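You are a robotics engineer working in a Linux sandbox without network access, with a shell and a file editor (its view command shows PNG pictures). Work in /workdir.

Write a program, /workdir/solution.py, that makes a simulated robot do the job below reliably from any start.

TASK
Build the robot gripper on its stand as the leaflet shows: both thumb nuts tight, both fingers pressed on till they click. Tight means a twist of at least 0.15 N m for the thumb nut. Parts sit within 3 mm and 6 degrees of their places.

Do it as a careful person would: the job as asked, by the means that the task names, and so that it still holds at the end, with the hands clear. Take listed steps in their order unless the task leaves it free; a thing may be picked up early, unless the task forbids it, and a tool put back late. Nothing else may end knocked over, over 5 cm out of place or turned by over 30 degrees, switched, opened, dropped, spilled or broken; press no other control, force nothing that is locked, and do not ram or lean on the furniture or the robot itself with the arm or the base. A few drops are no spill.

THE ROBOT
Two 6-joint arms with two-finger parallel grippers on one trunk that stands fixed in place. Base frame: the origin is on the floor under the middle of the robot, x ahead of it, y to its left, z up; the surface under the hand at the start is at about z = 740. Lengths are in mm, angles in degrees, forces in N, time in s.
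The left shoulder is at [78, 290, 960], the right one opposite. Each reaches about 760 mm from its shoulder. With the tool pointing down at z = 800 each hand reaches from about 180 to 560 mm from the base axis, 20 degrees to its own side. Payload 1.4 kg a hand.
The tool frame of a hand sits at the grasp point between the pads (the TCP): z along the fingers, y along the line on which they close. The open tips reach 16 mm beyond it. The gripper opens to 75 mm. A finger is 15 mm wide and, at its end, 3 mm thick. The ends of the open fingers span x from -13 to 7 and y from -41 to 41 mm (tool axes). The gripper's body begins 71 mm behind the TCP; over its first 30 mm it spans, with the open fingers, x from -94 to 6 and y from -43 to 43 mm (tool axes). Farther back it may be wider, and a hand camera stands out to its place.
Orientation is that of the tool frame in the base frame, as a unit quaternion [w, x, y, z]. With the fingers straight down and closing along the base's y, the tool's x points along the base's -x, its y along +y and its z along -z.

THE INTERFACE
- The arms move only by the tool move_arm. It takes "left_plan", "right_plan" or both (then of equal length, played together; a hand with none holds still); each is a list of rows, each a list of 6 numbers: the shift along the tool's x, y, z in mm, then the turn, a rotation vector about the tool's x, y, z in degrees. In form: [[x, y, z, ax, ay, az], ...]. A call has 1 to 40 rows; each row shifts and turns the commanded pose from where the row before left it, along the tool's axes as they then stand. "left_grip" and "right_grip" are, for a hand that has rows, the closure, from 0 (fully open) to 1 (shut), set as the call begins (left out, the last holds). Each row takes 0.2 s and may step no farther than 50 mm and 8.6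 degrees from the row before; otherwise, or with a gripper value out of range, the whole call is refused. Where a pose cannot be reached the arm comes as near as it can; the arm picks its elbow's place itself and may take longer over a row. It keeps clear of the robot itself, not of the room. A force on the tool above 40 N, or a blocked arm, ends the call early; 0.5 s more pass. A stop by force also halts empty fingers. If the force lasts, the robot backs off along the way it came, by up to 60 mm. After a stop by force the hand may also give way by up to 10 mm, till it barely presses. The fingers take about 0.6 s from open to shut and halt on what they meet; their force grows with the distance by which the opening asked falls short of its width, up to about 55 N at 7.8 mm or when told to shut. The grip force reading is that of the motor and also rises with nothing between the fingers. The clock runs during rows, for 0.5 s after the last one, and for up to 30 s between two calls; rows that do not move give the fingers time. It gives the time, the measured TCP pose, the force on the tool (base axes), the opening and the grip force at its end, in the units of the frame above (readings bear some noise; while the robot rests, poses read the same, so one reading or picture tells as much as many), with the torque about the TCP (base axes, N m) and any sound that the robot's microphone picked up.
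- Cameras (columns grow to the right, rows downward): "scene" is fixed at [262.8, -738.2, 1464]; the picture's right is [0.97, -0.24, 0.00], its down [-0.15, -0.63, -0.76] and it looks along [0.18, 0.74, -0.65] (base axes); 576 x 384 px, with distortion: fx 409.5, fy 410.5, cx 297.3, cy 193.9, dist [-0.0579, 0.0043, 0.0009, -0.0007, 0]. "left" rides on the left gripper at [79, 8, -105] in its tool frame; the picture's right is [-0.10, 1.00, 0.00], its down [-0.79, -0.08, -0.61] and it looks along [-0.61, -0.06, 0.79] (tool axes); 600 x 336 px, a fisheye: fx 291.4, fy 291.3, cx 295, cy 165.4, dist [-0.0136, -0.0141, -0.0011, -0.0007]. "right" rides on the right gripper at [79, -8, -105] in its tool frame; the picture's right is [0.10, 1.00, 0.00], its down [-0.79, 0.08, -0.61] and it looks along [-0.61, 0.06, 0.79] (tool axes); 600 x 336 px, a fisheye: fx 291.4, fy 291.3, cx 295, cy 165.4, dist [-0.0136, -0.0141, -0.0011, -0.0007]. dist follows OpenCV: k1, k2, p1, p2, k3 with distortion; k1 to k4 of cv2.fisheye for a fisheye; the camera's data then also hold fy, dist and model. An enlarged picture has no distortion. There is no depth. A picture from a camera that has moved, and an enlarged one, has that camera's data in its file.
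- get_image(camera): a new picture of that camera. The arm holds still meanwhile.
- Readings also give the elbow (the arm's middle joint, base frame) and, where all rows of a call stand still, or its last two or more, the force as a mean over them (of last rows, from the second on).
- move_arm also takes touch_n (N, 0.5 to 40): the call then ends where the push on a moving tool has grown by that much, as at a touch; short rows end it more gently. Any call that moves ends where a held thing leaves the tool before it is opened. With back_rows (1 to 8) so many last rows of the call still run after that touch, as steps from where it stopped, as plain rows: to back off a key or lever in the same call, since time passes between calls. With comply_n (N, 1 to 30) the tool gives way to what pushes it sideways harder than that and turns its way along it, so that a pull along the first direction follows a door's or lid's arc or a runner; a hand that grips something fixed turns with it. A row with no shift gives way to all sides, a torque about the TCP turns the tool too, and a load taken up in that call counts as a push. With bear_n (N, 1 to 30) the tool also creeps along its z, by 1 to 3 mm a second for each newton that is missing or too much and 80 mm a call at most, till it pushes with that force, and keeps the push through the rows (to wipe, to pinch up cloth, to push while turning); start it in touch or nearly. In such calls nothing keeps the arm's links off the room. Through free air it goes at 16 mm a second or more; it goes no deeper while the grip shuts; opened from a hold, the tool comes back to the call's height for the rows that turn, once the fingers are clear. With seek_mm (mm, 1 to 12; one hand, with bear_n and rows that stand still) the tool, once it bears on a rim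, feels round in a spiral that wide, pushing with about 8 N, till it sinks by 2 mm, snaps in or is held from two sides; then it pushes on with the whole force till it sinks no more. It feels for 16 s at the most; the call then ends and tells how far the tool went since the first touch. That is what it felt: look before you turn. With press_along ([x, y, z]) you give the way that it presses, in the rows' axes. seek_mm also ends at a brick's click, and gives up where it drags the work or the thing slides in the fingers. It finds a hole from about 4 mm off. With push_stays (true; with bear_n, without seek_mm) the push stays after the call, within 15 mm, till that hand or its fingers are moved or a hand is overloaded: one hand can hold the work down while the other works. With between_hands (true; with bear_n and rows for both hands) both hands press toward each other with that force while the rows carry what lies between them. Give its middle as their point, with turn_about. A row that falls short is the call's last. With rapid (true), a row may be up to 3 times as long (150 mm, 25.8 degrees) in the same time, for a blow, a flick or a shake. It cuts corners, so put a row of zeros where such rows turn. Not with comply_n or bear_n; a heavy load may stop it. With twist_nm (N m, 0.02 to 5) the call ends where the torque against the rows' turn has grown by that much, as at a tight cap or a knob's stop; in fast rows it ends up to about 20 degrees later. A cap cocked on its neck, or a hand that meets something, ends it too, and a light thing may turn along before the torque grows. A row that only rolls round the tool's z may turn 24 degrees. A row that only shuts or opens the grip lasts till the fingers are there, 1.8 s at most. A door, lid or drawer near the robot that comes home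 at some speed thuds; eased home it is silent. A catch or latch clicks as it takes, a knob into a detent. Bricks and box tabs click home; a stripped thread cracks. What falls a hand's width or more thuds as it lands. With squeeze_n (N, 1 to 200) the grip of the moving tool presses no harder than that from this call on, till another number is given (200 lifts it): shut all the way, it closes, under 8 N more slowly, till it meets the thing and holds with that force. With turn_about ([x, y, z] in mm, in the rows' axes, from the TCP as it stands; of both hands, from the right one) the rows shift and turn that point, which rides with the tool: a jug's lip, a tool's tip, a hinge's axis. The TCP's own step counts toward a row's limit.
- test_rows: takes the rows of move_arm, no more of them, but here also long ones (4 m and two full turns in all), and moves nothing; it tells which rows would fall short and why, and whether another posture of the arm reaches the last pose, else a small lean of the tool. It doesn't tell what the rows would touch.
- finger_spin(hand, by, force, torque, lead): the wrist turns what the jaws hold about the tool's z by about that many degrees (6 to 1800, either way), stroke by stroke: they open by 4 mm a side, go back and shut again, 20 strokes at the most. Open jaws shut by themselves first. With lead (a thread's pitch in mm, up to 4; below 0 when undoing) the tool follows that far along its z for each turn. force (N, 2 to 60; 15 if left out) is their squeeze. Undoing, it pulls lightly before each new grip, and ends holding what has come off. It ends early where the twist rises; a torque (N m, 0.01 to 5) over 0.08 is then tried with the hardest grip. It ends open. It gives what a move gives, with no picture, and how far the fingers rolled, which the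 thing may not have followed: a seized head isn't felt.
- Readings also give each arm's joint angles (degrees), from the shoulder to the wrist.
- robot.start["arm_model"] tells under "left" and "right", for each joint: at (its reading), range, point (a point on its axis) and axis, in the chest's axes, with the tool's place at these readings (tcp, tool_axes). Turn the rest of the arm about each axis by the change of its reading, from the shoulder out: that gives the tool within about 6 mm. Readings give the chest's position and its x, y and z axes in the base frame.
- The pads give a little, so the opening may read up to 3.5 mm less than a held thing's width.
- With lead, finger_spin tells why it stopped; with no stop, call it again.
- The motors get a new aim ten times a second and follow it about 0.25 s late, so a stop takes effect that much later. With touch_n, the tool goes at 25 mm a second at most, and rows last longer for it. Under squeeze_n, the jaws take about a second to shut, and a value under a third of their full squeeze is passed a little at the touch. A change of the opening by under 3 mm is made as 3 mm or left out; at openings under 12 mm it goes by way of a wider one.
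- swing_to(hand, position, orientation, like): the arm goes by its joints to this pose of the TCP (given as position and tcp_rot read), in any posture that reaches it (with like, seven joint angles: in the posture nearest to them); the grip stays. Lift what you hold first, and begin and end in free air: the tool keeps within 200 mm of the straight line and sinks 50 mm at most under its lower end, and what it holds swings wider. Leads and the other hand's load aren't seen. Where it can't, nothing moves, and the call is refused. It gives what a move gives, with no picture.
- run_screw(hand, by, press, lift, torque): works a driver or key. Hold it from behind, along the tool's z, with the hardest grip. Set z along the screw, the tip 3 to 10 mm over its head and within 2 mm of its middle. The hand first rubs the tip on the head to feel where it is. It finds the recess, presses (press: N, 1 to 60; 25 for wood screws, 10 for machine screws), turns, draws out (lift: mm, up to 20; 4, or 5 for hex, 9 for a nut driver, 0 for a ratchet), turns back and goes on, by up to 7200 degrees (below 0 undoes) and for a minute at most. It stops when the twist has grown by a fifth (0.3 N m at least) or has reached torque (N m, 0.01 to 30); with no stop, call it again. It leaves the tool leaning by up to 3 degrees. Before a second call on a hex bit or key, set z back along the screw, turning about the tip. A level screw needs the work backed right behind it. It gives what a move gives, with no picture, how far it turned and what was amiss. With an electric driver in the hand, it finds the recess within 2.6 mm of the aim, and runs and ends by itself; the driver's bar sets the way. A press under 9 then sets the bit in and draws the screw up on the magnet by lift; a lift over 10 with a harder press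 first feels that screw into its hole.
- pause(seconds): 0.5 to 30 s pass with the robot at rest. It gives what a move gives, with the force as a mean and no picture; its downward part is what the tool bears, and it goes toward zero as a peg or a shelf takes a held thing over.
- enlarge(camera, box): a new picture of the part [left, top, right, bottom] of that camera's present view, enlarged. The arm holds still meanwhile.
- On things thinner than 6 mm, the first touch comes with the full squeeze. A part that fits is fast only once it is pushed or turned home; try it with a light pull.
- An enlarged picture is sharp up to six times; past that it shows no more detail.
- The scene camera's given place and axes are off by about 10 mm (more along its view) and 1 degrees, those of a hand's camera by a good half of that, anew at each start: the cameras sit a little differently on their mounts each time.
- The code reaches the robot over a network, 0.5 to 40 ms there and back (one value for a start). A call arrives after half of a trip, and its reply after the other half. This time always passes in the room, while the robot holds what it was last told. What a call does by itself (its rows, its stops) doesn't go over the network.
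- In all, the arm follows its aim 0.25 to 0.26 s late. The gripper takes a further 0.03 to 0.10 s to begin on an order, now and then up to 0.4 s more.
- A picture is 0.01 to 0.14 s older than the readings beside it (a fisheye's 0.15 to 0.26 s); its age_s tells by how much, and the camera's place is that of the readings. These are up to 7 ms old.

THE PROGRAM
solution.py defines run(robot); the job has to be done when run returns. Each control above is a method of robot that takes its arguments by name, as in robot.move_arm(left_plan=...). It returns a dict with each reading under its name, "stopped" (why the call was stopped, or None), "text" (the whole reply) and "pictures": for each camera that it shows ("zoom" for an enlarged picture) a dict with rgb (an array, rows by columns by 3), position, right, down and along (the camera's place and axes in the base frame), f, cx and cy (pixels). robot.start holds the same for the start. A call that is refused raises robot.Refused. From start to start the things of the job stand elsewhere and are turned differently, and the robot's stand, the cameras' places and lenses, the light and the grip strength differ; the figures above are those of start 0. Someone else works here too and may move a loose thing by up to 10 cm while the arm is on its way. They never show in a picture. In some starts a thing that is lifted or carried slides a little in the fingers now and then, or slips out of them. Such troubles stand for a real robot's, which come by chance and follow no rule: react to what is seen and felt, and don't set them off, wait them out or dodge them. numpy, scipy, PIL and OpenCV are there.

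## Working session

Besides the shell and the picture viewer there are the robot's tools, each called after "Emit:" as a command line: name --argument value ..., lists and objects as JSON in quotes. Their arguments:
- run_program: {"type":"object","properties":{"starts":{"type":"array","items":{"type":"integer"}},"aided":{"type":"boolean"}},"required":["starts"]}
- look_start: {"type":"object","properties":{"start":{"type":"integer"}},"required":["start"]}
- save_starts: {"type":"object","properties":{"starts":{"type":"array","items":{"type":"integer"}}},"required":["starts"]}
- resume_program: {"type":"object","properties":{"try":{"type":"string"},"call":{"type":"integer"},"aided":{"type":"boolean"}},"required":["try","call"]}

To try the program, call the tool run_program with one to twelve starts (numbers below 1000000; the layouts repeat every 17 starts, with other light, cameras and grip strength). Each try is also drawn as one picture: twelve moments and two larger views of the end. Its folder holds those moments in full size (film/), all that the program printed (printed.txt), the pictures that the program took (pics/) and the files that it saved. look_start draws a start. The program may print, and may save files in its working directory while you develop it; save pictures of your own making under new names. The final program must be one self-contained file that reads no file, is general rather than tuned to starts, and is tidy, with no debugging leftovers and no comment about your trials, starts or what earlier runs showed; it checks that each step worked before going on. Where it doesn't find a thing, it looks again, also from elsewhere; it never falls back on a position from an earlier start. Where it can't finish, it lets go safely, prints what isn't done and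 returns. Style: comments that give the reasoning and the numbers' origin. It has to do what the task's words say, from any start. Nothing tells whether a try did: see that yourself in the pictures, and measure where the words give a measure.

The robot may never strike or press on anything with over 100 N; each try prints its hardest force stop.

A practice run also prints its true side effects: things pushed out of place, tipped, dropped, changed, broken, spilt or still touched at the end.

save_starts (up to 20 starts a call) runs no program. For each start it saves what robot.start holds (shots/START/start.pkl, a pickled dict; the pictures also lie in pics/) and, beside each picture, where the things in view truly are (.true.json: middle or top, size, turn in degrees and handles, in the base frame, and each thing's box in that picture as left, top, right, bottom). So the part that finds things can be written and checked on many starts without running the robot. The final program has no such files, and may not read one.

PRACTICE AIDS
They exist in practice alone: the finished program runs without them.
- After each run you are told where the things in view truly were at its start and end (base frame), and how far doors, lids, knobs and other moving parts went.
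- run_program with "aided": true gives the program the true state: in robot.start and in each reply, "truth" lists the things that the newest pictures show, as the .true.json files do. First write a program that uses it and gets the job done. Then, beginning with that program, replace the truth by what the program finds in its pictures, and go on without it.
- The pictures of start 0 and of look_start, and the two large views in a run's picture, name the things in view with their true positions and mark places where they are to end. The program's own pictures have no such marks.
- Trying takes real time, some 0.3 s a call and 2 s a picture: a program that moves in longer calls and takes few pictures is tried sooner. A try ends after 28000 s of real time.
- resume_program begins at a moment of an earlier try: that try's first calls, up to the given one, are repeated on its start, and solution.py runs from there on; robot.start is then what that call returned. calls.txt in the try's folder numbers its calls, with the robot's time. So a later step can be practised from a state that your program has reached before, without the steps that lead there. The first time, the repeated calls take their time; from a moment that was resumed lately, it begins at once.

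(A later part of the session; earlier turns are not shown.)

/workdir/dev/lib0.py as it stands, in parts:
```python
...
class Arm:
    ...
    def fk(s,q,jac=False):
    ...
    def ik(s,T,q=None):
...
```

```bash
cd /workdir; cat runs/006_start10/printed.txt; cat > tmp/a.py <<'EOF'
import sys; sys.path.insert(0,'dev')
from lib0 import *
np.set_printoptions(precision=2,suppress=True,linewidth=170)
class R: start=pickle.load(open('shots/10/start.pkl','rb'))
a=Arm(R,'left')
m,log=pickle.load(open('runs/006_start10/log.pkl','rb'))
for c,T,q,F,M,t,st in log:
    qc,_=a.ik(c,q); qm,_=a.ik(T,q); Tq,Jq=a.fk(q,True)
    tau=Jq[:3].T@F*180/np.pi/1000+Jq[3:].T@M
    print(qc-q,tau,T[:3,3]-Tq[:3,3])
sh=pickle.load(open('runs/006_start10/shots.pkl','rb'))
print([(i,t['name']) for i,(t,z,T) in enumerate(sh)])
EOF
python3 tmp/a.py
```

```text
[ 0.42  0.93  0.    0.48 -0.63 -1.35] [-0.73  1.07  2.31  1.94  0.31 -0.09] [0.37 0.26 0.1 ]
[ 0.57  1.18  0.26  0.43 -0.38 -0.5 ] [-0.54  0.64  2.12  1.96  0.22 -0.02] [-0.33  0.32 -0.26]
[ 0.52  1.03  0.51  0.08 -0.23 -0.25] [-0.33 -0.73 -0.28  0.12  0.15  0.02] [ 0.06 -0.47  0.14]
[0.67 1.18 0.76 0.23 0.02 0.  ] [-0.65 -0.7  -0.19  0.21  0.25 -0.05] [ 0.36 -0.22  0.55]
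[ 0.52  0.93  1.01 -0.02  0.27  0.15] [-0.52  0.28  1.43  1.42  0.18 -0.07] [-0.13 -0.18 -0.26]
[0.47 0.98 0.56 0.03 0.42 0.4 ] [-0.12 -1.02 -0.72 -0.18  0.03 -0.05] [-0.14 -0.03 -0.  ]
[0.42 1.23 0.71 0.28 0.67 0.65] [-0.37 -0.8  -0.51 -0.08  0.09 -0.06] [0.45 0.37 0.09]
[0.67 0.98 0.96 0.13 0.92 0.4 ] [-0.18  0.    0.89  0.99  0.02 -0.11] [ 0.14 -0.08  0.3 ]
[0.62 1.13 0.61 0.18 0.97 0.55] [-0.62 -0.76 -0.52 -0.14  0.17 -0.09] [ 0.02 -0.03 -0.2 ]
[ 0.37  0.88  0.26 -0.37  0.72  0.2 ] [-0.36  0.89  2.65  2.38  0.08 -0.12] [ 0.38 -0.04 -0.  ]
[ 0.12  0.63  0.11 -0.72  0.37  0.05] [-0.41  0.13  0.62  0.63  0.1  -0.07] [ 0.26 -0.03 -0.25]
[ 0.07  0.38 -0.15 -0.97  0.22 -0.2 ] [ 0.22  1.41  2.17  1.59 -0.12 -0.  ] [ 0.18 -0.29 -0.24]
[-0.08  0.13 -0.3  -1.02 -0.03 -0.45] [-0.34  0.99  1.45  1.06  0.12 -0.05] [-0.06  0.04 -0.2 ]
[-0.23 -0.12 -0.05 -1.17 -0.28 -0.5 ] [ 0.15  1.09  2.08  1.69 -0.06  0.03] [ 0.07 -0.22  0.14]
[-0.48 -0.37 -0.29 -0.92 -0.53 -0.75] [ 0.6   0.94  1.    0.57 -0.22  0.1 ] [ 0.21 -0.14  0.31]
[-0.33 -0.52  0.55 -1.07 -0.48 -0.5 ] [ 0.33 -0.29 -0.72 -0.6  -0.08  0.06] [ 0.62  0.07 -0.08]
[-0.48 -0.77  0.31 -0.92 -0.63 -0.45] [-0.08  0.94  0.69  0.25  0.06  0.06] [-0.02  0.12 -0.02]
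[-0.43 -1.02  0.26 -1.07 -0.78 -0.7 ] [ 0.21  1.36  1.84  1.25 -0.05  0.05] [ 0.15 -0.21 -0.18]
[-0.28 -1.27  0.11 -1.02 -0.53 -0.55] [ 0.13  0.43  0.04 -0.18 -0.03  0.09] [-0.23 -0.47  0.23]
[-0.33 -1.42 -0.14 -0.87 -0.58 -0.5 ] [ 0.6  -0.25 -1.04 -0.99 -0.15  0.13] [ 0.02 -0.49 -0.48]
[-0.38 -1.67 -0.39 -0.52 -0.73 -0.65] [ 0.53 -0.13 -1.15 -1.17 -0.13  0.08] [0.37 0.46 0.19]
[-0.13 -1.42 -0.14 -0.17 -0.28 -0.4 ] [ 0.26  0.36 -0.27 -0.51 -0.04  0.06] [0.23 0.37 0.02]
[ 0.02 -1.17  0.11  0.08 -0.13 -0.15] [ 0.29  0.36 -0.18 -0.42 -0.1   0.03] [0.04 0.47 0.02]
[ 0.17 -0.92  0.36  0.33  0.12  0.  ] [-0.47 -0.04 -0.84 -0.95  0.14 -0.08] [ 0.05  0.28 -0.38]
[ 0.32 -0.77  0.61  0.28  0.27  0.25] [-0.73  0.88  0.4  -0.13  0.23 -0.08] [ 0.22 -0.46  0.38]
[ 0.47 -0.52  0.86  0.13  0.52  0.3 ] [-0.34  0.22  0.61  0.52  0.04 -0.08] [0.09 0.31 0.06]
[ 0.52 -0.27  0.91  0.28  0.77  0.45] [-0.14 -1.14 -1.54 -1.05  0.04 -0.08] [0.15 0.25 0.04]
[ 0.57 -0.02  0.56  0.43  0.92  0.3 ] [-0.54 -0.78 -1.31 -1.02  0.16 -0.09] [ 0.15 -0.42 -0.27]
[0.42 0.23 0.21 0.58 0.77 0.45] [-0.32  0.32  0.87  0.73  0.08 -0.13] [-0.19  0.08 -0.52]
[0.37 0.38 0.46 0.63 0.62 0.3 ] [-0.19 -0.8  -0.84 -0.46  0.03 -0.04] [ 0.25 -0.    0.41]
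[0.52 0.63 0.61 0.68 0.77 0.45] [-0.29 -0.39 -0.44 -0.28  0.03 -0.05] [ 0.18 -0.28  0.21]
[0.47 0.88 0.86 0.63 0.82 0.6 ] [-0.51 -1.22 -0.95 -0.35  0.09 -0.09] [ 0.37 -0.17 -0.15]
[0.42 1.03 0.51 0.48 0.67 0.45] [-0.3  -0.72 -0.41 -0.03  0.07 -0.08] [0.14 0.2  0.25]
[-0.25 -1.26  1.32 -1.86 -0.9   1.05] [-0.21 -0.19 -1.42 -1.07  0.2  -0.01] [ 0.02  0.28 -0.35]
[ 0.   -1.11  1.17 -0.91 -0.45  0.3 ] [-0.36 -0.24 -0.92 -0.64  0.25 -0.04] [ 0.28 -0.28  0.27]
[ 0.15 -0.86  1.12 -0.66 -0.2   0.15] [-0.39 -0.34 -1.3  -0.91  0.23 -0.01] [ 0.11  0.   -0.01]
[ 0.4  -0.61  1.07 -0.41  0.05  0.3 ] [-0.39 -0.54 -1.14 -0.58  0.23 -0.04] [-0.34 -0.01 -0.01]
[ 0.35 -0.36  0.92 -0.26  0.2   0.45] [-0.35 -0.3  -1.28 -0.92  0.16 -0.06] [ 0.39  0.22 -0.07]
[ 0.3  -0.11  0.77 -0.01  0.45  0.5 ] [-0.18 -0.49 -0.85 -0.4   0.05 -0.05] [-0.14  0.05 -0.1 ]
[0.15 0.14 0.62 0.24 0.6  0.35] [-0.07 -0.64 -0.86 -0.3  -0.02 -0.07] [-0.4   0.39 -0.21]
[0.4  0.39 0.67 0.39 0.75 0.5 ] [-0.18 -0.43 -0.72 -0.38  0.06 -0.05] [-0.23  0.14 -0.3 ]
[0.45 0.64 0.62 0.54 0.8  0.55] [-0.21 -0.73 -0.72 -0.09  0.04 -0.07] [ 0.07 -0.15 -0.28]
[0.1  0.39 0.27 0.29 0.55 0.2 ] [-0.09 -0.01  0.22  0.21  0.04 -0.08] [-0.32  0.11 -0.3 ]
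[-0.05  0.14  0.02  0.04  0.3  -0.05] [-0.01  0.01  0.13  0.07 -0.   -0.06] [-0.23 -0.16 -0.1 ]
[-0.2  -0.11 -0.23 -0.21  0.15 -0.2 ] [ 0.06  0.2   0.45  0.24 -0.08 -0.02] [ 0.28 -0.21 -0.14]
[-0.25 -0.36 -0.48 -0.36 -0.1  -0.45] [ 0.2   0.2   0.19  0.06 -0.09  0.05] [ 0.05 -0.18  0.16]
[-0.5  -0.61 -0.63 -0.41 -0.25 -0.7 ] [ 0.46  0.15 -0.08 -0.17 -0.27  0.12] [0.17 0.24 0.25]
[-0.65 -0.76 -0.78 -0.66 -0.5  -0.95] [ 0.38  0.37  0.52  0.18 -0.21  0.1 ] [-0.19  0.12 -0.48]
[-0.5  -1.01 -0.93 -0.31 -0.65 -0.8 ] [ 0.15  0.59  0.14 -0.29 -0.    0.09] [-0.4  -0.24 -0.15]
[-0.45 -0.96 -1.08 -0.36 -0.8  -0.75] [ 0.13  0.52  0.33 -0.07  0.01  0.13] [ 0.2   0.07 -0.16]
[-0.5  -1.21 -0.73 -0.51 -0.85 -0.9 ] [ 0.39  0.55  0.29 -0.14 -0.13  0.08] [-0.03  0.24 -0.23]
[-0.65 -1.46 -0.68 -0.56 -0.9  -0.65] [ 0.01  0.55  0.23 -0.19  0.11  0.04] [0.09 0.22 0.25]
[-0.4  -1.41 -0.53 -0.61 -0.65 -0.6 ] [ 0.3   0.78  0.22 -0.35 -0.07  0.12] [-0.53 -0.03 -0.42]
[-0.45 -1.36 -0.78 -0.56 -0.7  -0.75] [ 0.4   0.69  0.39 -0.1  -0.12  0.11] [ 0.13 -0.17 -0.1 ]
[-0.2  -1.11 -0.43 -0.21 -0.45 -0.5 ] [ 0.15  0.67  0.03 -0.43 -0.04  0.09] [-0.41 -0.25 -0.05]
[-0.05 -0.86 -0.28  0.04 -0.2  -0.25] [-0.34 -0.07 -1.28 -1.04  0.2   0.05] [0.21 0.21 0.07]
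[ 0.   -0.61 -0.03  0.19 -0.05 -0.1 ] [ 0.08  0.47  0.26 -0.19  0.06 -0.01] [-0.1   0.14 -0.16]
[ 0.15 -0.36  0.22  0.44  0.2   0.15] [-0.3  -0.46 -1.18 -0.7   0.19 -0.03] [ 0.1   0.15 -0.16]
[ 0.3  -0.11  0.47  0.69  0.35  0.3 ] [-0.55 -0.49 -1.02 -0.61  0.27 -0.09] [-0.32 -0.06 -0.13]
[0.25 0.14 0.42 0.64 0.6  0.35] [-0.44 -0.58 -0.99 -0.52  0.16 -0.05] [-0.25 -0.1  -0.28]
[0.3  0.29 0.27 0.79 0.85 0.5 ] [-0.25 -0.58 -0.76 -0.27  0.09 -0.05] [ 0.55 -0.34  0.36]
[0.25 0.54 0.42 0.84 0.8  0.25] [-0.28 -0.77 -0.92 -0.29  0.06 -0.06] [-0.2   0.21  0.12]
[0.4  0.79 0.67 0.59 0.95 0.4 ] [-0.19 -0.4  -0.03  0.24  0.06 -0.12] [-0.23  0.19 -0.44]
[0.35 0.84 0.82 0.44 0.8  0.45] [-0.3  -0.75 -0.62 -0.05  0.08 -0.08] [-0.03 -0.03 -0.13]
[0.3  0.69 0.67 0.49 0.65 0.4 ] [-0.26 -0.32  0.04  0.22  0.13 -0.11] [-0.08  0.05 -0.11]
[0.55 0.94 0.72 0.44 0.9  0.55] [-0.33 -0.53 -0.49 -0.09  0.1  -0.08] [-0.   -0.07 -0.22]
[(0, 'stand'), (1, 'stand'), (2, 'stand'), (3, 'gear motor'), (4, 'finger pad'), (5, 'thumb nut'), (6, 'thumb nut'), (7, 'gear motor'), (8, 'finger pad'), (9, 'finger pad'), (10, 'thumb nut'), (11, 'gripper finger'), (12, 'thumb nut'), (13, 'slotted cover'), (14, 'finger pad'), (15, 'slotted cover'), (16, 'finger pad'), (17, 'finger pad'), (18, 'capacitor'), (19, 'brass pinion'), (20, 'toothed rack'), (21, 'f2'), (22, 'capacitor'), (23, 'brass pinion'), (24, 'toothed rack'), (25, 'toothed rack'), (26, 'f2'), (27, 'holder'), (28, 'holder'), (29, 'gripper shell'), (30, 'guide deck'), (31, 'guide deck')]
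```

```bash
cd /workdir; cat > dev/mont.py <<'EOF'
import cv2,numpy as np
def mont(ims,cols,fn='/workdir/tmp/m.png',size=None,rot=False,labels=None,gamma=0.75):
    o=[]
    lut=(255*(np.arange(256)/255)**gamma).astype(np.uint8)
    for i,im in enumerate(ims):
        im=lut[im[...,::-1]].copy()
        if rot: im=im[::-1,::-1].copy()
        if size:
            k=size/max(im.shape[:2]); im=cv2.resize(im,None,fx=k,fy=k,interpolation=cv2.INTER_AREA if k<1 else cv2.INTER_CUBIC)
        if labels is not None: cv2.putText(im,str(labels[i]),(4,16),0,0.5,(0,255,255),1,cv2.LINE_AA)
        o.append(im)
    H=max(i.shape[0] for i in o);W=max(i.shape[1] for i in o)
    o=[np.pad(i,((0,H-i.shape[0]),(0,W-i.shape[1]),(0,0))) for i in o]
    while len(o)%cols: o.append(o[0]*0)
    cv2.imwrite(fn,np.vstack([np.hstack(o[i:i+cols]) for i in range(0,len(o),cols)]))
EOF
python3 -c "
import sys,pickle; sys.path.insert(0,'dev')
from mont import *
sh=pickle.load(open('runs/006_start10/shots.pkl','rb'))
I=[0,1,2,27,28,29,13,30,31]
mont([sh[i][1]['rgb'] for i in I],3,rot=True,labels=I)
I=[3,7,4,8,14,5,10,11,18,22,19,23,20,24,25,21,26,15,16,12]
mont([sh[i][1]['rgb'] for i in I],5,'tmp/m2.png',size=380,rot=True,labels=I)
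"
```

```text
(no output)
```

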